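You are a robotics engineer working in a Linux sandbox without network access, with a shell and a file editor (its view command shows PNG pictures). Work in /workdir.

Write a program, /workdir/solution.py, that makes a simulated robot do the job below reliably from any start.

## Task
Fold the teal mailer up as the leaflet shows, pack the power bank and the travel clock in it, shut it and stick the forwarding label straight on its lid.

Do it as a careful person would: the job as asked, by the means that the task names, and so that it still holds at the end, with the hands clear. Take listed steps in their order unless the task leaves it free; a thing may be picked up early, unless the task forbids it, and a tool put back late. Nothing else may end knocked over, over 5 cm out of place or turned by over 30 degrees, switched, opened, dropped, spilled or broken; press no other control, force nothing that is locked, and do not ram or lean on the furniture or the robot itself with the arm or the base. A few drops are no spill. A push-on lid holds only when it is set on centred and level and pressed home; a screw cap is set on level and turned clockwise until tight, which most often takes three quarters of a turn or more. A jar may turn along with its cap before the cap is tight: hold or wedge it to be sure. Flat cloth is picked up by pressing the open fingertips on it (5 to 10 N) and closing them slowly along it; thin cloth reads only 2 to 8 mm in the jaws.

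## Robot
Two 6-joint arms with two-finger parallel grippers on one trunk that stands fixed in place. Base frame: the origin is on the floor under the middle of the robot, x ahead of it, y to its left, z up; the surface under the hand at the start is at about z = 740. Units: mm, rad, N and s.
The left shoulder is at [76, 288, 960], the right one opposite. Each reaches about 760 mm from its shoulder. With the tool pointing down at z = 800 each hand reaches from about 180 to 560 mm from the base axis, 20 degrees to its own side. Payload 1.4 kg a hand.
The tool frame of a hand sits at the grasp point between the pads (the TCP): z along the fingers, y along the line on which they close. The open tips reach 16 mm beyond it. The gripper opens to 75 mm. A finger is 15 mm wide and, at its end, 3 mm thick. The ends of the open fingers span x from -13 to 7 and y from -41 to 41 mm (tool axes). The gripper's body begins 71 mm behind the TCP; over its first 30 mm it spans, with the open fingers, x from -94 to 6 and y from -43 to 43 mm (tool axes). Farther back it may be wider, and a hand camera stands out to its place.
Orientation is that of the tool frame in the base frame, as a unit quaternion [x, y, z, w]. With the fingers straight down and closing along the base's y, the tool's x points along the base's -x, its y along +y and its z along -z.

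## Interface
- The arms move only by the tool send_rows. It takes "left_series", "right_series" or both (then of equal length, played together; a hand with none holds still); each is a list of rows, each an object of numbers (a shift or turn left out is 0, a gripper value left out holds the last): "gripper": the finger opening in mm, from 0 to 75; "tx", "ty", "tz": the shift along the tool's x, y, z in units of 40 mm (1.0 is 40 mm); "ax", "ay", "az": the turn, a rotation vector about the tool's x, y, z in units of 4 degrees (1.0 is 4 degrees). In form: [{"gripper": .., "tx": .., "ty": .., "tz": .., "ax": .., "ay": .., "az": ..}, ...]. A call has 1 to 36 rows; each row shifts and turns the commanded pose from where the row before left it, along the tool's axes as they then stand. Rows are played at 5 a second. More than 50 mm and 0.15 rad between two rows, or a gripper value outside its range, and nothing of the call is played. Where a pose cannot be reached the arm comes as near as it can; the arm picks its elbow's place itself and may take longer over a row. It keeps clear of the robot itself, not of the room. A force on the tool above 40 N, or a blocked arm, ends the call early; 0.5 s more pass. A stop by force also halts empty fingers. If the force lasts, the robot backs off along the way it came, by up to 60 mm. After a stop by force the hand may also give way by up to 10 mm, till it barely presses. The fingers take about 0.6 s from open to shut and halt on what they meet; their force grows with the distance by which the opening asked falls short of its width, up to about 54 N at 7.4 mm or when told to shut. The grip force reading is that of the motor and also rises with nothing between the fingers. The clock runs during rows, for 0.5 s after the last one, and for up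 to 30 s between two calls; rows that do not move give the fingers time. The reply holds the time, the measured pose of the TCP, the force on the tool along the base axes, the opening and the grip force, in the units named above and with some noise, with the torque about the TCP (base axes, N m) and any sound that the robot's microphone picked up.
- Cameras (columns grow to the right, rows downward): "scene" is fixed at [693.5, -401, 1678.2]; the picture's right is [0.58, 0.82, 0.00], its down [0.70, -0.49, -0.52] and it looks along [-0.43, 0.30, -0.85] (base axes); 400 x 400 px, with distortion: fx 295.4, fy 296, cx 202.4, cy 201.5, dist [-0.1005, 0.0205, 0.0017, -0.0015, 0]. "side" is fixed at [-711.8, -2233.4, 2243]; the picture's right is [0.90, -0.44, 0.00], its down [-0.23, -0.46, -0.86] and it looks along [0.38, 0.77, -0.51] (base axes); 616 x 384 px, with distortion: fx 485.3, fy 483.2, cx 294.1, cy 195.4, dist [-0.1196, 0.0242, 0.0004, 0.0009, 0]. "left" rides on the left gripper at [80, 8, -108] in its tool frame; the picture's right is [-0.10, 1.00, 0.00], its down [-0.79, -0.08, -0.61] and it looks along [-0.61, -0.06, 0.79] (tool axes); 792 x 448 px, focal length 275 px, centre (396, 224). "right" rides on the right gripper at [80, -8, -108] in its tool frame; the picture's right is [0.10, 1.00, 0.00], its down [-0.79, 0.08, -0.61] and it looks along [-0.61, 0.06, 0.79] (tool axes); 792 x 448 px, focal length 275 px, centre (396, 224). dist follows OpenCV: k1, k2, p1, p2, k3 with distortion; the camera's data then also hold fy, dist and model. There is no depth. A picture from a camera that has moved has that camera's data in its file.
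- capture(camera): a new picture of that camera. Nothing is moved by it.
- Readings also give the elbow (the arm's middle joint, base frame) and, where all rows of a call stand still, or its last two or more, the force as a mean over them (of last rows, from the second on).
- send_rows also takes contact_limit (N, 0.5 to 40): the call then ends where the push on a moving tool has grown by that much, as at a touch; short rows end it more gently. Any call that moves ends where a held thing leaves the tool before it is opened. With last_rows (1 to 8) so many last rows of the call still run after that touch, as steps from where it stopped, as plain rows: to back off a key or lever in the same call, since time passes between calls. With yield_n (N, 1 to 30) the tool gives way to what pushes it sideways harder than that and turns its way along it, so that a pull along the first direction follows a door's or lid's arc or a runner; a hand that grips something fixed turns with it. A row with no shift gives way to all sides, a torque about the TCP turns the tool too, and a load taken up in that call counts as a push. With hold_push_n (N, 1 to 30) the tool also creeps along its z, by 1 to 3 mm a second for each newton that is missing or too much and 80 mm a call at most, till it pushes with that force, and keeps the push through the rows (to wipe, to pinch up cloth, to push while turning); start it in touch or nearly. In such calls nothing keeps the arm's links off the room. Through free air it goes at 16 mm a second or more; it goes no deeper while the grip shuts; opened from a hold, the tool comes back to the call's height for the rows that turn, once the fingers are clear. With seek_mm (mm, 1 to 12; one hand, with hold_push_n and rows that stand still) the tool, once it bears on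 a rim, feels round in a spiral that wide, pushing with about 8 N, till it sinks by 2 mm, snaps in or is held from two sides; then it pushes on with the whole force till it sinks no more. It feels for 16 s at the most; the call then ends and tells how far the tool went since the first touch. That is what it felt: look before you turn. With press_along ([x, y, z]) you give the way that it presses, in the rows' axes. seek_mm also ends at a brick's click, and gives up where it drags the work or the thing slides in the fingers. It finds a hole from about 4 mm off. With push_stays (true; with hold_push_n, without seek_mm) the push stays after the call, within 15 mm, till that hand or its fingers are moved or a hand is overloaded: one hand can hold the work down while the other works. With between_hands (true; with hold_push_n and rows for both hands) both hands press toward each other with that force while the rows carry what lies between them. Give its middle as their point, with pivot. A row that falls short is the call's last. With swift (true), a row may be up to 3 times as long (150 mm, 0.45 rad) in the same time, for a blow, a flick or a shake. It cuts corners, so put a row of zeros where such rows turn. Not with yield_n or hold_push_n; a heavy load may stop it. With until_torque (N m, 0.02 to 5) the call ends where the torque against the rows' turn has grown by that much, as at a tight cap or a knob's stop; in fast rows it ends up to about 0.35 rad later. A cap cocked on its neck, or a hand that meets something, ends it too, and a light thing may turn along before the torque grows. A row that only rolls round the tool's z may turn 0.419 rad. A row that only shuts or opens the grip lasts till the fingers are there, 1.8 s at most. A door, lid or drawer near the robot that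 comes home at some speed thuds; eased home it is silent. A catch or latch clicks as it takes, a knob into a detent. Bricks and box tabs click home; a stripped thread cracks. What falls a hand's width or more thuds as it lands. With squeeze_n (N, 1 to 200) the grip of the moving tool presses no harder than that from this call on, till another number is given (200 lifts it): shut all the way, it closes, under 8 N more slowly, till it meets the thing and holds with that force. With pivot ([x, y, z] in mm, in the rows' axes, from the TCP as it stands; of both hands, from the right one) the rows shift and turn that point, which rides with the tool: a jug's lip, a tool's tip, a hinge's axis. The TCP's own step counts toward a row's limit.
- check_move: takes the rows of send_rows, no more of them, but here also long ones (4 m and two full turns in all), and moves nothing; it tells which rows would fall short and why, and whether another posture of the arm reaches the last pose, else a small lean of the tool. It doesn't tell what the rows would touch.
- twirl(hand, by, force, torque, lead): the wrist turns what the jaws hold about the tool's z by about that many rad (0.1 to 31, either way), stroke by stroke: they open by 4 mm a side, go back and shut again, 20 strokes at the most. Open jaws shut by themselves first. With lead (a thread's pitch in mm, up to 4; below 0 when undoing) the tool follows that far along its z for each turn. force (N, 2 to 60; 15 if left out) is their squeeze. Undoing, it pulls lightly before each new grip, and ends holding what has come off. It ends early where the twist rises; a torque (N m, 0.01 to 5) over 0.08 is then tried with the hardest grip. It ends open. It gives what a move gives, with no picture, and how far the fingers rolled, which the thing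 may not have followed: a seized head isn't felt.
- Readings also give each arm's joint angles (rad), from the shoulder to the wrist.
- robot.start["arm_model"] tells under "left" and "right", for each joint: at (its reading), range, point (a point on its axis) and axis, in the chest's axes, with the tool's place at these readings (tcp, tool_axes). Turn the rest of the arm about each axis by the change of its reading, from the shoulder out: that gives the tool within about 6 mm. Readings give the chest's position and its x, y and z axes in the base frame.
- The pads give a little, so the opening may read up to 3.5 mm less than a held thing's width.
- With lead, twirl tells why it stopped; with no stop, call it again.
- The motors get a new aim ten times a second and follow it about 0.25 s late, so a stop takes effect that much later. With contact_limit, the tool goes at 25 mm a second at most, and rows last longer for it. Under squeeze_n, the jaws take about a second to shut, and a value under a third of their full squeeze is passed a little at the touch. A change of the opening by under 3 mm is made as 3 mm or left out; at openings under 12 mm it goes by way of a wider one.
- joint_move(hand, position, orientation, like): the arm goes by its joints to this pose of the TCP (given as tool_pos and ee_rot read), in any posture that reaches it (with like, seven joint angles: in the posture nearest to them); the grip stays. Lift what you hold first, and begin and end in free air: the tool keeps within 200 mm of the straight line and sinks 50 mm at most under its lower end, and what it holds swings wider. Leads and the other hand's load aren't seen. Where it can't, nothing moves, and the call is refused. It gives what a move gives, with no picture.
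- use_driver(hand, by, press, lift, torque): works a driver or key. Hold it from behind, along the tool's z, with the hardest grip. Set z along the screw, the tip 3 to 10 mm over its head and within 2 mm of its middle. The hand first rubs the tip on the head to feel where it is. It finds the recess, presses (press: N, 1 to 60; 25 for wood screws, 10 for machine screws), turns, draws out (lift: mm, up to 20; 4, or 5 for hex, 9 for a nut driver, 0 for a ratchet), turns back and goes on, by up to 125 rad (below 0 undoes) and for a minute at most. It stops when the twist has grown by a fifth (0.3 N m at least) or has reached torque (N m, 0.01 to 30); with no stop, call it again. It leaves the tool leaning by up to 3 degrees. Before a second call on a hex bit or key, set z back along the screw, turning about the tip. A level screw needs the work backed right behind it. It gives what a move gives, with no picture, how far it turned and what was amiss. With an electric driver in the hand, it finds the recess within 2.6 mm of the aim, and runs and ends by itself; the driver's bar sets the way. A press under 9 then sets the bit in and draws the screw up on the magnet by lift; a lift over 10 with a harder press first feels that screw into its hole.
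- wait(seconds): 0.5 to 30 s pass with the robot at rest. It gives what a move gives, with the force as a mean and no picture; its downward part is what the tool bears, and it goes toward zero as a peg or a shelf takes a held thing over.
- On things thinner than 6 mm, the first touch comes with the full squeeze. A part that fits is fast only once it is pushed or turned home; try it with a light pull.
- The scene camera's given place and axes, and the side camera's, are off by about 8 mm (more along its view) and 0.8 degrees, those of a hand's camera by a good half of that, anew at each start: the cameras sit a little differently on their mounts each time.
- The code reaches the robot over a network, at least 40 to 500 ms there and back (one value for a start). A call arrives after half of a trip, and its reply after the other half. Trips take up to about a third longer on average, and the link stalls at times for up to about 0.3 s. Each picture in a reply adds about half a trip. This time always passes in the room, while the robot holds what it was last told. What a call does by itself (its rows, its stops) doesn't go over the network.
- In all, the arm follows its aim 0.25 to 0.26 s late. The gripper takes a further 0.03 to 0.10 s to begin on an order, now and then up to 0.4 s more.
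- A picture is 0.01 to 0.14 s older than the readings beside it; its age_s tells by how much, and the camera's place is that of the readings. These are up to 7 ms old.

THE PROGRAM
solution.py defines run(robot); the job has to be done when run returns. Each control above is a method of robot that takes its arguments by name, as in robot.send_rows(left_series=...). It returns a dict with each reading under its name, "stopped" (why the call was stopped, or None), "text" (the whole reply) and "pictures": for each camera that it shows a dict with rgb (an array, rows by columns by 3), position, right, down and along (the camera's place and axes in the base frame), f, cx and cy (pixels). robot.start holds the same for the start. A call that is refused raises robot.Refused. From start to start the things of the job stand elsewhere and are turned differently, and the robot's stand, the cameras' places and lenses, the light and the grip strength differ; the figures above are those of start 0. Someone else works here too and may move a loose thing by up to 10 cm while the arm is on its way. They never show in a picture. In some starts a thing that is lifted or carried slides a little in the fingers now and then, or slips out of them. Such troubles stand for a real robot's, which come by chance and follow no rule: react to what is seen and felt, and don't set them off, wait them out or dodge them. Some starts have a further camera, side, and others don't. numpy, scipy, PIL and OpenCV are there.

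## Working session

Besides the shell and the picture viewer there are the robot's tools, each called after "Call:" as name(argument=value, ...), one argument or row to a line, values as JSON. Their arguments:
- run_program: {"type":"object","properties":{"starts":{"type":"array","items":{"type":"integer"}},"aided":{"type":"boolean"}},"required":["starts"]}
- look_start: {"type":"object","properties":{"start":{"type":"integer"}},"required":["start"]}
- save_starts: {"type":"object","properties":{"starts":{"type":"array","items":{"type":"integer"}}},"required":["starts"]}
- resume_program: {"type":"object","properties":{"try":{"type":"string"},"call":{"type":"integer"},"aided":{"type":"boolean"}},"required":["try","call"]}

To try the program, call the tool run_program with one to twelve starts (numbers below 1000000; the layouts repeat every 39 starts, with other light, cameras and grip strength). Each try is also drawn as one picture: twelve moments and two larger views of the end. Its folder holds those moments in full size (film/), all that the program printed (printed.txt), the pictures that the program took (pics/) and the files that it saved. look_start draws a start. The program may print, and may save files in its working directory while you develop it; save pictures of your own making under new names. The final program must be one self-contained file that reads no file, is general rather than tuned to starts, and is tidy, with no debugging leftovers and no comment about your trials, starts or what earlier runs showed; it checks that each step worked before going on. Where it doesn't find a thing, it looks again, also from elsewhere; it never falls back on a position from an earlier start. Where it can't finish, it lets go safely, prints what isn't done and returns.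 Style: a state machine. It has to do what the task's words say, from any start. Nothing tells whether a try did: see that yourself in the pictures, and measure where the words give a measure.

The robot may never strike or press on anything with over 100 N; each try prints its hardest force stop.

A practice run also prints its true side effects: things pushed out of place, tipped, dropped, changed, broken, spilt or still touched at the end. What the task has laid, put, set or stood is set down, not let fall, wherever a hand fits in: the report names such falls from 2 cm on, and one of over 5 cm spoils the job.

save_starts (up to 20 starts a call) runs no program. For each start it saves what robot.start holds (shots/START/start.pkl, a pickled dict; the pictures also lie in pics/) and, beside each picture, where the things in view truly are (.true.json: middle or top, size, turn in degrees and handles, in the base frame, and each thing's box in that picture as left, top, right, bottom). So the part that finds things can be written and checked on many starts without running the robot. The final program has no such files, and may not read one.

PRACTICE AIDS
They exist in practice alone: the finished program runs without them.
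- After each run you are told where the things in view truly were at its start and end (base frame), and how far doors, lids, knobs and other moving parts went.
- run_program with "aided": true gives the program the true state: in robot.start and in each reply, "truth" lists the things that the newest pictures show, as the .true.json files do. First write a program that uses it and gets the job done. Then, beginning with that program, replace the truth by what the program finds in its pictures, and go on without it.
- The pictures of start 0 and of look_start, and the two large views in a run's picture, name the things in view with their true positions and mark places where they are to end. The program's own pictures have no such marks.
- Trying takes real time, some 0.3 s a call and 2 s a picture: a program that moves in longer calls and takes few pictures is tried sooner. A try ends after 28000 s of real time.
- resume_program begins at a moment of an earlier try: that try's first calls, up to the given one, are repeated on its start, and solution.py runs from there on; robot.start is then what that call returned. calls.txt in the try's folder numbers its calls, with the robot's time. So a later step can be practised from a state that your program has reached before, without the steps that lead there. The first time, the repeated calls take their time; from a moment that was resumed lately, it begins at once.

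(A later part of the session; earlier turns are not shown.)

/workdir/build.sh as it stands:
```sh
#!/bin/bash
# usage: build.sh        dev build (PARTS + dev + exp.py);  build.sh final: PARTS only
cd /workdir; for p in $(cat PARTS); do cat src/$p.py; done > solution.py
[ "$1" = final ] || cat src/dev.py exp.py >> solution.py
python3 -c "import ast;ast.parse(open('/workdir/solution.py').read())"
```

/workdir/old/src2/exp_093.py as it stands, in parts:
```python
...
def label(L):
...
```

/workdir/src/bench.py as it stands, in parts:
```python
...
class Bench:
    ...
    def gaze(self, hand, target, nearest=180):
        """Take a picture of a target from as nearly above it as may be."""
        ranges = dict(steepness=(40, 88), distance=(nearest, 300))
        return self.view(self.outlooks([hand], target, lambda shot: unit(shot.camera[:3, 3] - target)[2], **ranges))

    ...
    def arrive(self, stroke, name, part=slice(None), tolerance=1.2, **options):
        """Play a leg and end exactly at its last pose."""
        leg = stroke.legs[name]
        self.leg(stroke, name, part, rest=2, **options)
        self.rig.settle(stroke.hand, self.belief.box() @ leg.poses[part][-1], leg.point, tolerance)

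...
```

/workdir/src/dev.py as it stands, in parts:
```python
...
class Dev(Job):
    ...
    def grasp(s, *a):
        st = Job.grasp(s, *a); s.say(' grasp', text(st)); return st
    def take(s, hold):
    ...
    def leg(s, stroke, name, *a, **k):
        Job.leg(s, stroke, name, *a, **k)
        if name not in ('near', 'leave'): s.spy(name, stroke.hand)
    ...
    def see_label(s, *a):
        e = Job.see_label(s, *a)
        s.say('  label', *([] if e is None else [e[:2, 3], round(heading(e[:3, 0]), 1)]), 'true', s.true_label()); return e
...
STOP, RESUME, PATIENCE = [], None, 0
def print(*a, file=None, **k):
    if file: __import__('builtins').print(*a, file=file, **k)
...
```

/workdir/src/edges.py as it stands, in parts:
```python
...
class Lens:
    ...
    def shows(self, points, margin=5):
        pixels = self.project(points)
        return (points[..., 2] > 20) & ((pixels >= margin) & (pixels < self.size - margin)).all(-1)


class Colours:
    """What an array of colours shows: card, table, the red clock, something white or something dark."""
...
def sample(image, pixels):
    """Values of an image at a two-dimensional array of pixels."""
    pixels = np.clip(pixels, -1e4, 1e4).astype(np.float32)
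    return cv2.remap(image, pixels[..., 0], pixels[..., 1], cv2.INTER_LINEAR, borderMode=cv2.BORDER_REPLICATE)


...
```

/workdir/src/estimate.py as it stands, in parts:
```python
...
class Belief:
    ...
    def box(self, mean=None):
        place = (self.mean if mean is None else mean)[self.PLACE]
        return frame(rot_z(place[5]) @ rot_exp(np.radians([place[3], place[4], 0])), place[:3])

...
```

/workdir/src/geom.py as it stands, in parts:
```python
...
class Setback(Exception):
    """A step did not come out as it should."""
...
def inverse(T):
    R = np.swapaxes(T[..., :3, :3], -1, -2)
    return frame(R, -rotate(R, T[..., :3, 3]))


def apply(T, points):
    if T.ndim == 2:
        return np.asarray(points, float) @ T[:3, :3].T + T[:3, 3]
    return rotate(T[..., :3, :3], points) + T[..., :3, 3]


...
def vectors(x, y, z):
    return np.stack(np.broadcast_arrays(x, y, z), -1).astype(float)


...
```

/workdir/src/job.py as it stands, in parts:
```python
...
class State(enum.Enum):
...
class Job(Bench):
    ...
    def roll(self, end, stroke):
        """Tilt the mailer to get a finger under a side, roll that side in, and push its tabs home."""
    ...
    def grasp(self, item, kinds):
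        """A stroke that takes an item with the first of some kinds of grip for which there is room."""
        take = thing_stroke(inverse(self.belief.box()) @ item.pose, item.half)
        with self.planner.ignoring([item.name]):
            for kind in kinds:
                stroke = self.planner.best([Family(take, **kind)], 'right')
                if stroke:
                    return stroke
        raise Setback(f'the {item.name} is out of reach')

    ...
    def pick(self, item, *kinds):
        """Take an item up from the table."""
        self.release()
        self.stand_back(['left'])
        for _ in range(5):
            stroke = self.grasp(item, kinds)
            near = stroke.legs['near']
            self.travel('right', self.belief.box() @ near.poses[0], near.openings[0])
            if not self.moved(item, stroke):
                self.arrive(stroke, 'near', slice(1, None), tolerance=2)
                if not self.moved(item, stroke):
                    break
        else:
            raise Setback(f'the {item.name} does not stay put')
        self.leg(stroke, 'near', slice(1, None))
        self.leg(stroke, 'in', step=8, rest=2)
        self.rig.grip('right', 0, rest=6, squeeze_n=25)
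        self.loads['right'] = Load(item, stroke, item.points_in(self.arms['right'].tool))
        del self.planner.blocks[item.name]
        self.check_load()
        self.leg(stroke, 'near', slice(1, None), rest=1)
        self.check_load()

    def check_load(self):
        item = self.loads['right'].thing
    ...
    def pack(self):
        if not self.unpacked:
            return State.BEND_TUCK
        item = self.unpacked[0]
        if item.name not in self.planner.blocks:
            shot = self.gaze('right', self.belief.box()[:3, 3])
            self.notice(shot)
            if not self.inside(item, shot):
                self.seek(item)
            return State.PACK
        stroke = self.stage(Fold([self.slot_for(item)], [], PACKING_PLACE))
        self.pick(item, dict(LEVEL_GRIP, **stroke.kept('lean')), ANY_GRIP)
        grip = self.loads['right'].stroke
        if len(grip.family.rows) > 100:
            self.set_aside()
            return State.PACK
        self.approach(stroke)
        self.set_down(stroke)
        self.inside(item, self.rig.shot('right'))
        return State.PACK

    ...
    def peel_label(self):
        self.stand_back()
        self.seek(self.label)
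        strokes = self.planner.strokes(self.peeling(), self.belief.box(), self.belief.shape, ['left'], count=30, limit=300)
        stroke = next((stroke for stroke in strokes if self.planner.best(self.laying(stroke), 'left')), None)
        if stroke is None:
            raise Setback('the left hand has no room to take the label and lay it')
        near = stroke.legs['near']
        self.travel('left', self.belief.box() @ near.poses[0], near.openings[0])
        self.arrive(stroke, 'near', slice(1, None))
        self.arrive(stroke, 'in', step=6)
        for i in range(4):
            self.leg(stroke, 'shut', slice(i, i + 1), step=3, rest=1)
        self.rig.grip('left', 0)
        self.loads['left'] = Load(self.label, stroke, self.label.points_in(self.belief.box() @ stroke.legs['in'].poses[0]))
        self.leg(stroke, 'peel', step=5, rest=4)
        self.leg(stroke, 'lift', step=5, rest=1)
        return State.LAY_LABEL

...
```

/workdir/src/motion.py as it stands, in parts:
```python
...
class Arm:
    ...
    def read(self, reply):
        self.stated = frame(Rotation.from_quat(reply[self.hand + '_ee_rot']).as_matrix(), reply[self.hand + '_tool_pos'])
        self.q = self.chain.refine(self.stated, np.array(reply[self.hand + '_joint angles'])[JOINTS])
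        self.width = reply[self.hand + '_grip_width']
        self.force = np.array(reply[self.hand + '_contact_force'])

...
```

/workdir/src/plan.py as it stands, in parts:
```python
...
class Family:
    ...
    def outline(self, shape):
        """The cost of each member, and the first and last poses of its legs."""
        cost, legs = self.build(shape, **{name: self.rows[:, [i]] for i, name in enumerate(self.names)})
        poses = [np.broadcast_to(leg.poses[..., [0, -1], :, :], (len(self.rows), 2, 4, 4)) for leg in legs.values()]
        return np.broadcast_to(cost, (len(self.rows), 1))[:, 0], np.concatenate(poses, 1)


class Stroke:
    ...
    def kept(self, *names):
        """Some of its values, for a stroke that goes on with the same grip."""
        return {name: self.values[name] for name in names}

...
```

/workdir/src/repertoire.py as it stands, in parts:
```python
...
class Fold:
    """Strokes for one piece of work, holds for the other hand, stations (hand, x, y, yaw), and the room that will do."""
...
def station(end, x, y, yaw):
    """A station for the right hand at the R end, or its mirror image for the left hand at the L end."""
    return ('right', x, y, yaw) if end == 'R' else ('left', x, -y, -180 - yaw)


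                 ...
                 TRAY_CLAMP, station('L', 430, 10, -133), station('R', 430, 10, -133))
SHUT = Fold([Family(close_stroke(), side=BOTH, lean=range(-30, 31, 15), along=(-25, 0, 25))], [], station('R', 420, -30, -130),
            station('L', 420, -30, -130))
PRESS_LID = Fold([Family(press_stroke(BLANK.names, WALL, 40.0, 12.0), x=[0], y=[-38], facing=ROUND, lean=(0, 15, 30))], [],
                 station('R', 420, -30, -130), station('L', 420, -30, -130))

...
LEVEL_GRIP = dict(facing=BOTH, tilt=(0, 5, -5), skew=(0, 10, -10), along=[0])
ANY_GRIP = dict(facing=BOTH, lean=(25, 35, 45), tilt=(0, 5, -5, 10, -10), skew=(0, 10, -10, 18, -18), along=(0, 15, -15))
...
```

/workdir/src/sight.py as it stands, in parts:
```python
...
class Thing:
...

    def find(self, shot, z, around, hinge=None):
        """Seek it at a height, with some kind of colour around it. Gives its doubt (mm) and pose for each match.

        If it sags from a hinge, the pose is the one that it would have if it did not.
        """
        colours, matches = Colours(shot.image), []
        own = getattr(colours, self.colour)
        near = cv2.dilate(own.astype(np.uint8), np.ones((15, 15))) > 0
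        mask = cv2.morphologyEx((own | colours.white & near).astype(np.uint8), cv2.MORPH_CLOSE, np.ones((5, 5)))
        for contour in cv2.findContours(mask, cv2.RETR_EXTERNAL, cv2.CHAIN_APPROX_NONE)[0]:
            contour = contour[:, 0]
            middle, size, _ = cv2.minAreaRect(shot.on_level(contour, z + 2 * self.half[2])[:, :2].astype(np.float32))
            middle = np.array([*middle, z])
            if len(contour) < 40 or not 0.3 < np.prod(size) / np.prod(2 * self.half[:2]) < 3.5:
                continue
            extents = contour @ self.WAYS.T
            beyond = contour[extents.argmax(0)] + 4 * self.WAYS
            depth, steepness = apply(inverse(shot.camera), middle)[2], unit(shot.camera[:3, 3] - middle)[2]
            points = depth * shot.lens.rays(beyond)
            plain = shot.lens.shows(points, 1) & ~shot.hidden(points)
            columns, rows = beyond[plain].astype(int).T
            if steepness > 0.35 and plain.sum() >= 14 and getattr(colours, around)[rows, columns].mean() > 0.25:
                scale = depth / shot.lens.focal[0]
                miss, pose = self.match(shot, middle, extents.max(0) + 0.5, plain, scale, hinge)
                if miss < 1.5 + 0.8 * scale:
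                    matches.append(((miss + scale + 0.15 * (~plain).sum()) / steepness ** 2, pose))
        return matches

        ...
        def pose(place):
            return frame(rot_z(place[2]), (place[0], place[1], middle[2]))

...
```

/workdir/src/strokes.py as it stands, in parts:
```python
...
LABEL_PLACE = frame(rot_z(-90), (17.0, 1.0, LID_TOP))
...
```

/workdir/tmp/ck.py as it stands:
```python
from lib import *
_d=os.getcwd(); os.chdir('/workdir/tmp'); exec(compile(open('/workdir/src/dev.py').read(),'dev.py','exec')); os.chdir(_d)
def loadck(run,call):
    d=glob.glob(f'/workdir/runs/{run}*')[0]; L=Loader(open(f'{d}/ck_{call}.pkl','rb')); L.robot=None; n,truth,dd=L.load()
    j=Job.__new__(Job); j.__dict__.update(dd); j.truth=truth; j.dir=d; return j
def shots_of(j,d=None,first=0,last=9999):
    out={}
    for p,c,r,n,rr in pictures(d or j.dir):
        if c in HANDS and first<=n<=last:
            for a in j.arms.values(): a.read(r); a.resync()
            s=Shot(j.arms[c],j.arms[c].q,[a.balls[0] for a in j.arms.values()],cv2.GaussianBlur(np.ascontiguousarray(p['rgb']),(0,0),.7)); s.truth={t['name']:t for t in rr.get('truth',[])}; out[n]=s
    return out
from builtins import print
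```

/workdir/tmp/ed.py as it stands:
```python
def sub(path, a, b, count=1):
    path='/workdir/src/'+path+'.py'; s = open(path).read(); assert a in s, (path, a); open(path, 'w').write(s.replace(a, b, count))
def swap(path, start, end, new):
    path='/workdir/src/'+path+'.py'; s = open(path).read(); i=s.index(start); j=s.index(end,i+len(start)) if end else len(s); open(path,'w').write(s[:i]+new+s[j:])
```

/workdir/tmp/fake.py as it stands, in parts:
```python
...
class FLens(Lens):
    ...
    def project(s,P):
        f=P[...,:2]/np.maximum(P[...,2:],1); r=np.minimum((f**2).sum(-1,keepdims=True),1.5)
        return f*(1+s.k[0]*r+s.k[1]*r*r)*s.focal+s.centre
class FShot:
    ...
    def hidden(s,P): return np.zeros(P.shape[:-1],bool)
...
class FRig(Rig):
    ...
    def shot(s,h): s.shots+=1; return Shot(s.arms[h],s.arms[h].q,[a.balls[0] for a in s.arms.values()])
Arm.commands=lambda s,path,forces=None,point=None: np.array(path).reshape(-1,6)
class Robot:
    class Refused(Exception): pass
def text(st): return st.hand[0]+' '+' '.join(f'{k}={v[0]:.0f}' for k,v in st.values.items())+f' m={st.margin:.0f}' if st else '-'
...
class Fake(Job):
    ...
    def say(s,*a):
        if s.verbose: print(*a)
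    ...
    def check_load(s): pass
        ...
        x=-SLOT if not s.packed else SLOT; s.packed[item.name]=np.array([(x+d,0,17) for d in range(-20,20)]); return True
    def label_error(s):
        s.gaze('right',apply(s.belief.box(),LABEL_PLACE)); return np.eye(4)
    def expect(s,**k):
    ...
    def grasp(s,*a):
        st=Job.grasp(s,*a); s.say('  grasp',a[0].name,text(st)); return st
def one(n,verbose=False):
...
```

View /workdir/tmp/a.png

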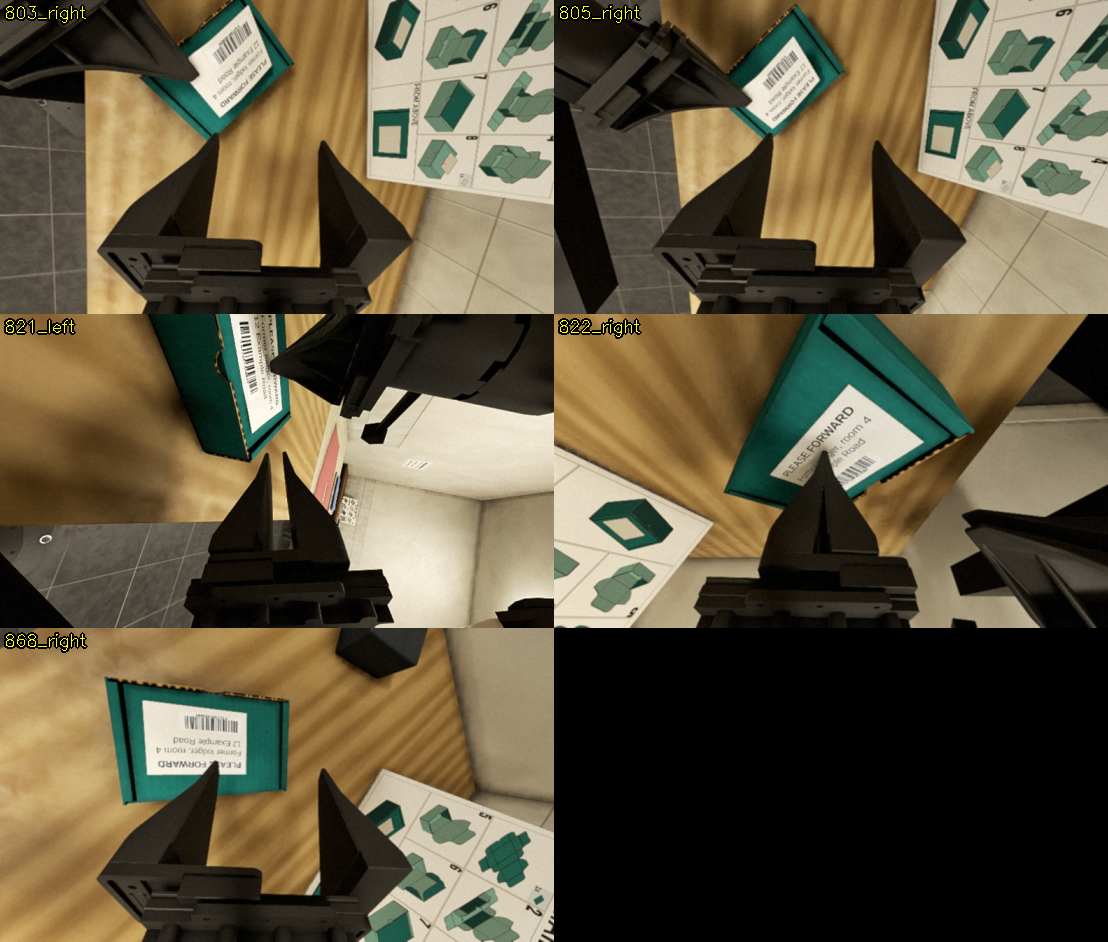

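```bash
cd /workdir; python3 - <<'E'
import sys; sys.path.insert(0,'tmp')
from ed import *
sub('repertoire',"""[], station('R', 420, -30, -130),
            station('L', 420, -30, -130))
PRESS_LID""","""[], SHUTTING_PLACE)
PRESS_LID""")
sub('repertoire',"""lean=(0, 15, 30))], [],
                 station('R', 420, -30, -130), station('L', 420, -30, -130))""","""lean=(0, 15, 30))], [], SHUTTING_PLACE)""")
sub('repertoire',"SHUT = Fold(","SHUTTING_PLACE = 'right', 420, -30, -130\nSHUT = Fold(")
# label still there
sub('sight','''    def find(self, shot''','''    def stays(self, shot):
        """Whether a picture shows its colour all round the inside of its top's outline."""
        ring = self.rings[0] * (0.85, 0.85, 1)
        seen = apply(inverse(shot.camera) @ self.pose, (ring + np.roll(ring, 1, 0)) / 2)
        own = getattr(Colours(sample(shot.image, shot.lens.project(seen)[None])), self.colour)[0]
        plain = shot.lens.shows(seen) & ~shot.hidden(seen)
        return (plain & ~own).sum() <= 0.3 * plain.sum()

    def find(self, shot''')
sub('job','''        self.arrive(stroke, 'near', slice(1, None))
        self.arrive(stroke, 'in', step=6)
''','''        self.arrive(stroke, 'near', slice(1, None))
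        if self.visits[State.PEEL_LABEL] < 3 and not self.label.stays(self.rig.shot('left')):
            raise Setback('the label has moved')
        self.arrive(stroke, 'in', step=6)
''')
sub('job','''        self.pick(item, dict(LEVEL_GRIP, **stroke.kept('lean')), ANY_GRIP)
        grip = self.loads['right'].stroke
        if len(grip.family.rows) > 100:
''','''        if self.pick(item, dict(LEVEL_GRIP, **stroke.kept('lean')), ANY_GRIP) is ANY_GRIP:
''')
sub('job','''        """A stroke that takes an item with the first of some kinds of grip for which there is room."""''','''        """The first of some kinds of grip for which there is room, and a stroke that takes an item with it."""''')
sub('job','''                if stroke:
                    return stroke
        raise Setback(f'the {item.name} is out''','''                if stroke:
                    return kind, stroke
        raise Setback(f'the {item.name} is out''')
sub('job','"""Take an item up from the table."""','"""Take an item up from the table. Gives the kind of grip."""')
sub('job',"            stroke = self.grasp(item, kinds)","            kind, stroke = self.grasp(item, kinds)")
sub('job','''        self.leg(stroke, 'near', slice(1, None), rest=1)
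        self.check_load()
''','''        self.leg(stroke, 'near', slice(1, None), rest=1)
        self.check_load()
        return kind
''')
sub('dev',"s.say(' grasp', text(st))","s.say(' grasp', text(st[1]))")
s=open('tmp/fake.py').read()
s=s.replace("a[0].name,text(st))","a[0].name,text(st[1]))").replace('''    def label_error(s):
        s.gaze('right',apply(s.belief.box(),LABEL_PLACE)); return np.eye(4)''','''    def see_label(s,pose,hinge=None):
        s.gaze('right',pose[:3,3],215); return np.eye(4)''').replace("class Robot:","Thing.stays=lambda s,shot:True\nclass Robot:")
open('tmp/fake.py','w').write(s)
E
./build.sh final; grep -n "def arc" -A4 src/*.py | cut -c1-200; cat > tmp/l6.py <<'E'
from ck import *
j=loadck('114',731); print(np.round(j.label.rings[0][:,:2]).tolist())
E
cd tmp; python3 l6.py; cat all.sh; cat ../show.sh
```

```text
src/model.py:22:def arc(x, y, radius, start, end, count):
src/model.py-23-    return [(x + radius * np.cos(a), y + radius * np.sin(a)) for a in np.radians(np.linspace(start, end, count))]
src/model.py-24-
src/model.py-25-
src/model.py-26-def mirrored(half):
[[35.0, 50.0], [35.0, 50.0], [35.0, 50.0], [35.0, 50.0], [35.0, 50.0], [35.0, 50.0], [35.0, 50.0], [-35.0, 50.0], [-35.0, 50.0], [-35.0, 50.0], [-35.0, 50.0], [-35.0, 50.0], [-35.0, 50.0], [-35.0, -50.0], [-35.0, -50.0], [-35.0, -50.0], [-35.0, -50.0], [-35.0, -50.0], [35.0, -50.0], [35.0, -50.0], [35.0, -50.0], [35.0, -50.0], [35.0, -50.0], [35.0, -50.0]]
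#!/bin/bash
cd /workdir/tmp; export OMP_NUM_THREADS=1 OPENBLAS_NUM_THREADS=1
L=${@:-$(seq 0 38)}; echo $L | tr ' ' '\n' | xargs -P 2 -n 1 python3 fake.py > all.txt 2>&1; sort -n all.txt | cut -c1-200
#!/bin/bash
# show.sh [lines] [run] [start] [width]: dev.txt without the survey's looks
cd /workdir/runs; r=${2:-$(ls -d [0-9]* | tail -1 | cut -d_ -f1)}; [ "$r" = . ] && r=$(ls -d [0-9]* | tail -1 | cut -d_ -f1)
for d in ${r}_start${3:-*}; do echo "#### $d"; awk '/== SURVEY/{s=1} /== RAISE/{s=0} !(s&&(/look/&&!/NO/||/thing/||/ground/))' $d/dev.txt | sed -E 's/ +/ /g; s/\.0([],\ ])/\1/g; s/\. / /g; s/\.\]/]/g; s/\[ /[/g' | cut -c1-${4:-200} | tail -${1:-60}; done; date
```

```bash
cd /workdir; python3 - <<'E'
import sys; sys.path.insert(0,'tmp')
from ed import *
sub('sight','''        ring = self.rings[0] * (0.85, 0.85, 1)
        seen = apply(inverse(shot.camera) @ self.pose, (ring + np.roll(ring, 1, 0)) / 2)
''','''        ring = self.WAYS / np.abs(self.WAYS).max(1, keepdims=True) * (self.half[:2] - 5)
        seen = apply(inverse(shot.camera) @ self.pose, vectors(*ring.T, 2 * self.half[2]))
''')
E
cat > exp.py <<'E'
STOP=[]; Dev.SPY=False; PATIENCE=4
E
./build.sh
```

```text
(no output)
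```

Call:
run_program(
  starts=[41,44,46,49],
  aided=true,
)

```text
start 41: the program ran to its end; ended at 1344 s after 579 calls; force stops 1, the hardest at 40 N; side effects: none; picture: runs/115_start41/film.png
truly, at the start (base frame, mm): teal mailer middle [462.0, 54.0, 741.0], turned -120.0 degrees; power bank middle [536.0, -214.0, 748.0], turned -172.0 degrees; teal mailer inside top [465.0, 51.0, 743.0], turned -120.0 degrees; travel clock middle [294.0, -224.0, 749.0], turned 139.0 degrees; forwarding label middle [518.0, 338.0, 815.0], turned -56.0 degrees; teal mailer right inner wall middle [367.0, -110.0, 741.0], turned to 0.0 degrees (shut 90.0, open 0.0); teal mailer right wall top middle [384.0, -80.0, 741.0], turned to -0.0 degrees (shut 90.0, open 0.0); teal mailer right outer wall middle [401.0, -50.0, 741.0], turned to -0.0 degrees (shut 90.0, open 0.0); teal mailer right front ear middle [332.0, 2.0, 741.0], turned to -0.0 degrees (shut 90.0, open 0.0); teal mailer front wall middle [386.0, 98.0, 741.0], turned to 0.0 degrees (shut 90.0, open 0.0); teal mailer right back ear middle [481.0, -85.0, 741.0], turned to -0.0 degrees (shut 90.0, open 0.0); teal mailer left front ear middle [442.0, 192.0, 741.0], turned to -0.0 degrees (shut 90.0, open 0.0); teal mailer left outer wall middle [522.0, 157.0, 741.0], turned to -0.0 degrees (shut 90.0, open 0.0); teal mailer right lid wing middle [562.0, -121.0, 741.0], turned to 0.0 degrees (shut 90.0, open 0.0); teal mailer back wall middle [538.0, 9.0, 741.0], turned to -0.0 degrees (shut 90.0, open 0.0); teal mailer left wall top middle [540.0, 187.0, 741.0], turned to -0.0 degrees (shut 90.0, open 0.0)
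truly, at the end (base frame, mm): teal mailer middle [416.0, 14.0, 741.0], turned -91.0 degrees; power bank middle [422.0, 40.0, 751.0], turned -91.0 degrees; travel clock middle [319.0, -409.0, 749.0], turned 64.0 degrees; forwarding label middle [518.0, 338.0, 815.0], turned -56.0 degrees; teal mailer left wall top middle [418.0, 99.0, 805.0], turned to 80.6 degrees (shut 90.0, open 0.0); teal mailer left front ear middle [386.0, 100.0, 772.0], turned to 89.5 degrees (shut 90.0, open 0.0); teal mailer right front ear middle [383.0, -70.0, 772.0], turned to 89.5 degrees (shut 90.0, open 0.0); teal mailer left lid wing middle [475.0, 113.0, 860.0], turned to 1.3 degrees (shut 90.0, open 0.0); teal mailer right outer wall middle [415.0, -74.0, 773.0], turned to 89.6 degrees (shut 90.0, open 0.0); teal mailer right wall top middle [415.0, -71.0, 805.0], turned to 79.9 degrees (shut 90.0, open 0.0); teal mailer left outer wall middle [418.0, 103.0, 773.0], turned to 89.6 degrees (shut 90.0, open 0.0); teal mailer right inner wall middle [415.0, -67.0, 775.0], turned to 99.4 degrees (shut 90.0, open 0.0); teal mailer left inner wall middle [418.0, 96.0, 775.0], turned to 98.6 degrees (shut 90.0, open 0.0); teal mailer right back ear middle [447.0, -71.0, 772.0], turned to 89.5 degrees (shut 90.0, open 0.0); teal mailer right lid wing middle [472.0, -87.0, 860.0], turned to 0.6 degrees (shut 90.0, open 0.0); teal mailer left back ear middle [450.0, 99.0, 772.0], turned to 89.5 degrees (shut 90.0, open 0.0)
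truly, parts that move: teal mailer right inner wall turns from 90 (shut) to 0 (open) degrees: 0 at the start, -0.1 to 110.7 on the way, 99.4 at the end; teal mailer right wall top turns from 90 (shut) to 0 (open) degrees: -0 at the start, -0.1 to 98.8 on the way, 79.9 at the end; teal mailer right outer wall turns from 90 (shut) to 0 (open) degrees: -0 at the start, -0 to 90.4 on the way, 89.6 at the end; teal mailer right front ear turns from 90 (shut) to 0 (open) degrees: -0 at the start, -52.5 to 172 on the way, 89.5 at the end; teal mailer front wall turns from 90 (shut) to 0 (open) degrees: 0 at the start, 0 to 154.7 on the way, 89.3 at the end; teal mailer right back ear turns from 90 (shut) to 0 (open) degrees: -0 at the start, -27.4 to 161.7 on the way, 89.5 at the end; teal mailer left front ear turns from 90 (shut) to 0 (open) degrees: -0 at the start, -52.4 to 166.3 on the way, 89.5 at the end; teal mailer left outer wall turns from 90 (shut) to 0 (open) degrees: -0 at the start, -0 to 90.4 on the way, 89.6 at the end

start 44: the program ran to its end; ended at 878 s after 395 calls; force stops 0; side effects: parcel front is still touched; parcel left back ear is still touched; picture: runs/115_start44/film.png
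truly, at the start (base frame, mm): teal mailer middle [384.0, 2.0, 741.0], turned -111.0 degrees; power bank middle [559.0, -241.0, 748.0], turned -22.0 degrees; teal mailer inside top [388.0, 1.0, 743.0], turned -111.0 degrees; travel clock middle [378.0, -275.0, 749.0], turned 93.0 degrees; forwarding label middle [374.0, 431.0, 815.0], turned -105.0 degrees; teal mailer right inner wall middle [316.0, -174.0, 741.0], turned to 0.0 degrees (shut 90.0, open 0.0); teal mailer right wall top middle [328.0, -142.0, 741.0], turned to 0.0 degrees (shut 90.0, open 0.0); teal mailer right outer wall middle [341.0, -110.0, 741.0], turned to -0.0 degrees (shut 90.0, open 0.0); teal mailer right back ear middle [425.0, -132.0, 741.0], turned to 0.0 degrees (shut 90.0, open 0.0); teal mailer left front ear middle [343.0, 136.0, 741.0], turned to -0.0 degrees (shut 90.0, open 0.0); teal mailer right front ear middle [264.0, -69.0, 741.0], turned to -0.0 degrees (shut 90.0, open 0.0); teal mailer front wall middle [303.0, 34.0, 741.0], turned to 0.0 degrees (shut 90.0, open 0.0); teal mailer right lid wing middle [511.0, -154.0, 741.0], turned to 0.0 degrees (shut 90.0, open 0.0); teal mailer left outer wall middle [428.0, 114.0, 741.0], turned to -0.0 degrees (shut 90.0, open 0.0); teal mailer left wall top middle [440.0, 147.0, 741.0], turned to 0.0 degrees (shut 90.0, open 0.0); teal mailer back wall middle [467.0, -30.0, 741.0], turned to -0.0 degrees (shut 90.0, open 0.0)
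truly, at the end (base frame, mm): teal mailer middle [414.0, -54.0, 741.0], turned -58.0 degrees; power bank middle [489.0, -397.0, 748.0], turned -114.0 degrees; teal mailer inside top [417.0, -51.0, 743.0], turned -58.0 degrees; travel clock middle [287.0, -422.0, 749.0], turned 115.0 degrees; forwarding label middle [374.0, 431.0, 815.0], turned -105.0 degrees; teal mailer left back ear middle [423.0, 76.0, 769.0], turned to -39.0 degrees (shut 90.0, open 0.0); teal mailer front wall middle [365.0, -84.0, 773.0], turned to 89.0 degrees (shut 90.0, open 0.0); teal mailer right front ear middle [432.0, -143.0, 772.0], turned to 89.6 degrees (shut 90.0, open 0.0); teal mailer left lid wing middle [424.0, 71.0, 858.0], turned to 0.2 degrees (shut 90.0, open 0.0); teal mailer right back ear middle [492.0, -109.0, 775.0], turned to 80.3 degrees (shut 90.0, open 0.0); teal mailer left outer wall middle [350.0, 48.0, 742.0], turned to 0.0 degrees (shut 90.0, open 0.0); teal mailer left wall top middle [331.0, 78.0, 742.0], turned to 0.1 degrees (shut 90.0, open 0.0); teal mailer right outer wall middle [477.0, -155.0, 742.0], turned to 0.3 degrees (shut 90.0, open 0.0); teal mailer left inner wall middle [313.0, 107.0, 742.0], turned to 0.1 degrees (shut 90.0, open 0.0); teal mailer back wall middle [466.0, -21.0, 773.0], turned to 80.8 degrees (shut 90.0, open 0.0); teal mailer left front ear middle [341.0, 2.0, 772.0], turned to 87.4 degrees (shut 90.0, open 0.0)
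truly, parts that move: teal mailer right inner wall turns from 90 (shut) to 0 (open) degrees: 0 at the start, 0 to 0.4 on the way, 0.3 at the end; teal mailer right wall top turns from 90 (shut) to 0 (open) degrees: 0 at the start, 0 to 3.6 on the way, 0.7 at the end; teal mailer right outer wall turns from 90 (shut) to 0 (open) degrees: -0 at the start, -0.1 to 5.9 on the way, 0.3 at the end; teal mailer right back ear turns from 90 (shut) to 0 (open) degrees: 0 at the start, -27.3 to 151.4 on the way, 80.3 at the end; teal mailer left front ear turns from 90 (shut) to 0 (open) degrees: -0 at the start, -48.7 to 169.9 on the way, 87.4 at the end; teal mailer right front ear turns from 90 (shut) to 0 (open) degrees: -0 at the start, -48.8 to 172 on the way, 89.6 at the end; teal mailer front wall turns from 90 (shut) to 0 (open) degrees: 0 at the start, 0 to 153.7 on the way, 89 at the end; teal mailer right lid wing turns from 90 (shut) to 0 (open) degrees: 0 at the start, 0 to 1.4 on the way, 1.1 at the end

start 46: the program ran to its end; ended at 730 s after 331 calls; force stops 0; side effects: parcel front is still touched; picture: runs/115_start46/film.png
truly, at the start (base frame, mm): teal mailer middle [417.0, 8.0, 741.0], turned -67.0 degrees; power bank middle [436.0, -331.0, 748.0], turned -121.0 degrees; teal mailer inside top [421.0, 9.0, 743.0], turned -67.0 degrees; travel clock middle [243.0, -221.0, 749.0], turned 133.0 degrees; forwarding label middle [430.0, 365.0, 815.0], turned -106.0 degrees; teal mailer left front ear middle [294.0, 74.0, 741.0], turned to -0.0 degrees (shut 90.0, open 0.0); teal mailer left wall top middle [355.0, 150.0, 741.0], turned to 0.0 degrees (shut 90.0, open 0.0); teal mailer left outer wall middle [369.0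, 118.0, 741.0], turned to -0.0 degrees (shut 90.0, open 0.0); teal mailer left inner wall middle [342.0, 181.0, 741.0], turned to 0.0 degrees (shut 90.0, open 0.0); teal mailer right front ear middle [381.0, -128.0, 741.0], turned to -0.0 degrees (shut 90.0, open 0.0); teal mailer left back ear middle [453.0, 143.0, 741.0], turned to 0.0 degrees (shut 90.0, open 0.0); teal mailer front wall middle [337.0, -27.0, 741.0], turned to 0.0 degrees (shut 90.0, open 0.0); teal mailer right wall top middle [479.0, -134.0, 741.0], turned to 0.0 degrees (shut 90.0, open 0.0); teal mailer right inner wall middle [492.0, -166.0, 741.0], turned to 0.0 degrees (shut 90.0, open 0.0); teal mailer right outer wall middle [465.0, -102.0, 741.0], turned to -0.0 degrees (shut 90.0, open 0.0); teal mailer back wall middle [498.0, 43.0, 741.0], turned to -0.0 degrees (shut 90.0, open 0.0)
truly, at the end (base frame, mm): teal mailer middle [337.0, 86.0, 742.0], turned -98.0 degrees; power bank middle [494.0, -421.0, 748.0], turned -113.0 degrees; teal mailer inside top [341.0, 86.0, 743.0], turned -98.0 degrees; travel clock middle [294.0, -418.0, 749.0], turned 102.0 degrees; forwarding label middle [430.0, 365.0, 815.0], turned -106.0 degrees; teal mailer front wall middle [280.0, 94.0, 773.0], turned to 88.6 degrees (shut 90.0, open 0.0); teal mailer left front ear middle [287.0, 203.0, 771.0], turned to -19.4 degrees (shut 90.0, open 0.0); teal mailer left outer wall middle [354.0, 205.0, 742.0], turned to 0.6 degrees (shut 90.0, open 0.0); teal mailer left wall top middle [359.0, 240.0, 742.0], turned to 1.2 degrees (shut 90.0, open 0.0); teal mailer right front ear middle [256.0, -11.0, 771.0], turned to -21.9 degrees (shut 90.0, open 0.0); teal mailer back wall middle [424.0, 74.0,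 742.0], turned to -0.1 degrees (shut 90.0, open 0.0); teal mailer left inner wall middle [364.0, 274.0, 743.0], turned to 0.4 degrees (shut 90.0, open 0.0); teal mailer left back ear middle [438.0, 183.0, 742.0], turned to 1.2 degrees (shut 90.0, open 0.0); teal mailer right outer wall middle [320.0, -32.0, 742.0], turned to 0.0 degrees (shut 90.0, open 0.0); teal mailer right wall top middle [315.0, -67.0, 742.0], turned to 0.4 degrees (shut 90.0, open 0.0); teal mailer right back ear middle [407.0, -35.0, 742.0], turned to 1.0 degrees (shut 90.0, open 0.0)
truly, parts that move: teal mailer left front ear turns from 90 (shut) to 0 (open) degrees: -0 at the start, -43.7 to 49 on the way, -19.4 at the end; teal mailer left wall top turns from 90 (shut) to 0 (open) degrees: 0 at the start, -0.7 to 1.3 on the way, 1.2 at the end; teal mailer left outer wall turns from 90 (shut) to 0 (open) degrees: -0 at the start, -0 to 0.7 on the way, 0.6 at the end; teal mailer left inner wall turns from 90 (shut) to 0 (open) degrees: 0 at the start, 0 to 0.7 on the way, 0.4 at the end; teal mailer right front ear turns from 90 (shut) to 0 (open) degrees: -0 at the start, -43.7 to 0.2 on the way, -21.9 at the end; teal mailer left back ear turns from 90 (shut) to 0 (open) degrees: 0 at the start, 0 to 1.2 on the way, 1.2 at the end; teal mailer front wall turns from 90 (shut) to 0 (open) degrees: 0 at the start, 0 to 152.3 on the way, 88.6 at the end; teal mailer right wall top turns from 90 (shut) to 0 (open) degrees: 0 at the start, -0.1 to 0.6 on the way, 0.4 at the end

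start 49: the program ran to its end; ended at 1605 s after 583 calls; force stops 0; side effects: none; picture: runs/115_start49/film.png
truly, at the start (base frame, mm): teal mailer middle [392.0, -75.0, 741.0], turned 45.0 degrees; power bank middle [610.0, -389.0, 748.0], turned -19.0 degrees; teal mailer inside top [389.0, -72.0, 743.0], turned 45.0 degrees; travel clock middle [425.0, -365.0, 749.0], turned -131.0 degrees; forwarding label middle [349.0, 339.0, 815.0], turned -125.0 degrees; teal mailer lid middle [268.0, 48.0, 741.0], turned to 0.0 degrees (shut 90.0, open 0.0); teal mailer back wall middle [330.0, -13.0, 741.0], turned to -0.0 degrees (shut 90.0, open 0.0); teal mailer left lid wing middle [198.0, -23.0, 741.0], turned to 0.0 degrees (shut 90.0, open 0.0); teal mailer tuck flap middle [209.0, 106.0, 741.0], turned to -0.0 degrees (shut 90.0, open 0.0); teal mailer right lid wing middle [339.0, 120.0, 741.0], turned to 0.0 degrees (shut 90.0, open 0.0); teal mailer left back ear middle [253.0, -92.0, 741.0], turned to 0.0 degrees (shut 90.0, open 0.0); teal mailer right back ear middle [408.0, 64.0, 741.0], turned to -0.0 degrees (shut 90.0, open 0.0); teal mailer left front ear middle [376.0, -214.0, 741.0], turned to -0.0 degrees (shut 90.0, open 0.0); teal mailer left wall top middle [283.0, -185.0, 741.0], turned to 0.0 degrees (shut 90.0, open 0.0); teal mailer left outer wall middle [308.0, -160.0, 741.0], turned to -0.0 degrees (shut 90.0, open 0.0); teal mailer left inner wall middle [259.0, -209.0, 741.0], turned to 0.0 degrees (shut 90.0, open 0.0)
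truly, at the end (base frame, mm): teal mailer middle [454.0, 54.0, 741.0], turned -90.0 degrees; power bank middle [610.0, -389.0, 748.0], turned -19.0 degrees; teal mailer inside top [458.0, 54.0, 743.0], turned -90.0 degrees; travel clock middle [411.0, -464.0, 749.0], turned -115.0 degrees; forwarding label middle [349.0, 339.0, 815.0], turned -125.0 degrees; label feeder middle [389.0, 311.0, 777.0], turned -125.0 degrees; teal mailer right lid wing middle [513.0, -46.0, 860.0], turned to 0.6 degrees (shut 90.0, open 0.0); teal mailer left front ear middle [422.0, 139.0, 772.0], turned to 89.5 degrees (shut 90.0, open 0.0); teal mailer left wall top middle [454.0, 139.0, 805.0], turned to 80.8 degrees (shut 90.0, open 0.0); teal mailer left lid wing middle [510.0, 154.0, 860.0], turned to 3.1 degrees (shut 90.0, open 0.0); teal mailer left outer wall middle [454.0, 142.0, 773.0], turned to 89.6 degrees (shut 90.0, open 0.0); teal mailer left inner wall middle [454.0, 135.0, 775.0], turned to 98.4 degrees (shut 90.0, open 0.0); teal mailer right wall top middle [455.0, -31.0, 805.0], turned to 79.8 degrees (shut 90.0, open 0.0); teal mailer right outer wall middle [455.0, -35.0, 773.0], turned to 89.6 degrees (shut 90.0, open 0.0); teal mailer left back ear middle [486.0, 139.0, 772.0], turned to 89.5 degrees (shut 90.0, open 0.0); teal mailer right inner wall middle [455.0, -28.0, 775.0], turned to 99.5 degrees (shut 90.0, open 0.0)
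truly, parts that move: teal mailer lid turns from 90 (shut) to 0 (open) degrees: 0 at the start, 0 to 5.5 on the way, 0.2 at the end; teal mailer back wall turns from 90 (shut) to 0 (open) degrees: -0 at the start, -4.4 to 147.9 on the way, 89.2 at the end; teal mailer left lid wing turns from 90 (shut) to 0 (open) degrees: 0 at the start, 0 to 17.5 on the way, 3.1 at the end; teal mailer tuck flap turns from 90 (shut) to 0 (open) degrees: -0 at the start, -1.3 to 1.3 on the way, -1.2 at the end; teal mailer right lid wing turns from 90 (shut) to 0 (open) degrees: 0 at the start, 0 to 1.1 on the way, 0.6 at the end; teal mailer left back ear turns from 90 (shut) to 0 (open) degrees: 0 at the start, -21 to 157 on the way, 89.5 at the end; teal mailer right back ear turns from 90 (shut) to 0 (open) degrees: -0 at the start, -27.4 to 155.9 on the way, 89.5 at the end; teal mailer left front ear turns from 90 (shut) to 0 (open) degrees: -0 at the start, -53.9 to 163.3 on the way, 89.5 at the end
```

```bash
cd /workdir; cat > sum.sh <<'E'
#!/bin/bash
# sum.sh [run] [context]: states in brief, troubles with some lines before
cd /workdir/runs; r=${1:-.}; [ "$r" = . ] && r=$(ls -d [0-9]* | tail -1 | cut -d_ -f1)
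for d in ${r}_start*; do echo "#### $d: $(grep '==' $d/dev.txt | awk '{s=$3; gsub(/RAISE_/,"r",s); gsub(/FOLD_/,"f",s); if(s!=p) printf " %s@%s", s, $1; else printf "+"; p=s}') $(tail -1 $d/dev.txt | cut -c1-150)"
grep -B${2:-0} -E "XX|NO$|Error|!!.*(stopped|short|left the)" $d/dev.txt | grep -v '^--' | sed -E 's/ +/ /g; s/\.0([],\ ])/\1/g; s/\. / /g; s/\.\]/]/g; s/\[ /[/g' | cut -c1-190 | head -${3:-14}; grep -E "^[0-9]+ +label .*true \[" $d/dev.txt | tail -1; done; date
E
chmod +x sum.sh; ./sum.sh
```

```text
#### 115_start41:  SURVEY@0 rEAR@32+++ rFRONT@103+ fFRONT@131+ fBACK@149+ fEARS@192++++++++ ROLL_SIDES@429++ PACK@532+ RECOVER@567++++ 579 end cpu 89 clock 1343
 !! 566 stopped in row 6 (right hand): the force on the tool passed its limit at 40 N (the readings are from after the stop); the commanded pose is now the me
566 XX a move ended early: stopped in row 6 (right hand): the force on the tool passed its limit at 40 N (the readings are from after the stop); the commanded pose is now the measured one pa
 !! 569 right hand out of reach, approached as far as the arm can: row 4 (row 4: the arm would meet the robot's body; short by 7 mm and 0 rad)
569 XX a move ended early: it fell short recover:2773 let_go:2765 move:1130 play:1113
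 !! 572 right hand out of reach, approached as far as the arm can: row 1 (row 1: the arm would meet the robot's body; short by 11 mm and 0.017 rad)
572 XX a move ended early: it fell short recover:2773 let_go:2765 move:1130 play:1113
 !! 575 right hand out of reach, approached as far as the arm can: row 1 (row 1: the arm would meet the robot's body; short by 12 mm and 0 rad)
575 XX a move ended early: it fell short recover:2773 let_go:2765 move:1130 play:1113
 !! 578 right hand out of reach, approached as far as the arm can: row 1 (row 1: the arm would meet the robot's body; short by 11 mm and 0.017 rad)
578 XX a move ended early: it fell short recover:2773 let_go:2765 move:1130 play:1113
#### 115_start44:  SURVEY@0 rEAR@33++ rFRONT@58+ fFRONT@80+ fBACK@131+ fEARS@167+ RECOVER@196 fEARS@208+++ RECOVER@309 fEARS@324 RECOVER@337 fEARS@352 RECOVER@365 fEARS@380 RECOVER@395 395 end cpu 69 clock 878
195 XX the right hand has no room for its stroke fold_ears:2456 stage:2309 choose:2882 choose:2092
270 look r 290 0.51 NO
308 XX something is in the way of the left hand fold_ears:2457 approach:2104 arrive:2067 settle:1151
336 XX something is in the way of the left hand fold_ears:2457 approach:2104 arrive:2067 settle:1151
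364 XX something is in the way of the left hand fold_ears:2457 approach:2104 arrive:2067 settle:1151
394 XX something is in the way of the left hand fold_ears:2457 approach:2104 arrive:2067 settle:1151
#### 115_start46:  SURVEY@0 rEAR@34++++ rFRONT@119 RECOVER@141 rFRONT@157 RECOVER@169+ rFRONT@186+ rEAR@220+ rFRONT@240 RECOVER@262 rFRONT@274 fFRONT@274+ fBACK@313 RECOVER@331 331 end cpu 63 clock 730
 !! 140 right hand out of reach, approached as far as the arm can: row 7 (row 7: the arm would meet the robot's body; short by 3 mm and 0.017 rad)
140 XX a move ended early: it fell short raise_front:2419 stage:2299 drag:2891 drag:2202 play:1113
168 XX something is in the way of the right hand raise_front:2419 stage:2304 take:2887 take:2120 approach:2104 arrive:2067 settle:1151
 !! 173 right hand out of reach, approached as far as the arm can: row 2 (row 2: the arm would meet the robot's body; short by 16 mm and 0.052 rad)
173 XX a move ended early: it fell short recover:2773 let_go:2765 move:1130 play:1113
 !! 205 stopped in row 19 (left hand): the held thing left the tool; the commanded pose is now the measured one
 !! 261 left hand out of reach, approached as far as the arm can: row 1 (row 1: the arm can't take that pose from this posture; short by 0 mm and 0.052 rad)
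261 XX a move ended early: it fell short raise_front:2423 swing:2410 grip:1135 play:1113
330 XX the right hand has no room for its stroke fold_back:2438 stage:2309 choose:2882 choose:2092
#### 115_start49:  SURVEY@0 rEAR@33++ rFRONT@93+ fFRONT@122+ fBACK@147+ fEARS@183+++++ ROLL_SIDES@332 RECOVER@378 ROLL_SIDES@390 RECOVER@402 ROLL_SIDES@414+ RECOVER@462 ROLL_SIDES@477+ PACK@521 RECOVER@549 PACK@561 RECOVER@583 583 end cpu 147 clock 1604
377 XX the left hand has no room for its stroke roll_sides:2474 choose:2882 choose:2092
401 XX the left hand has no room for its stroke roll_sides:2474 choose:2882 choose:2092
461 XX there is no place with room for the next fold roll_sides:2472 stage:2292 site:2278 station:1394
548 XX the power bank does not stay put pack:2619 pick:2552
582 XX the power bank does not stay put pack:2619 pick:2552
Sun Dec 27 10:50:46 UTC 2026
```

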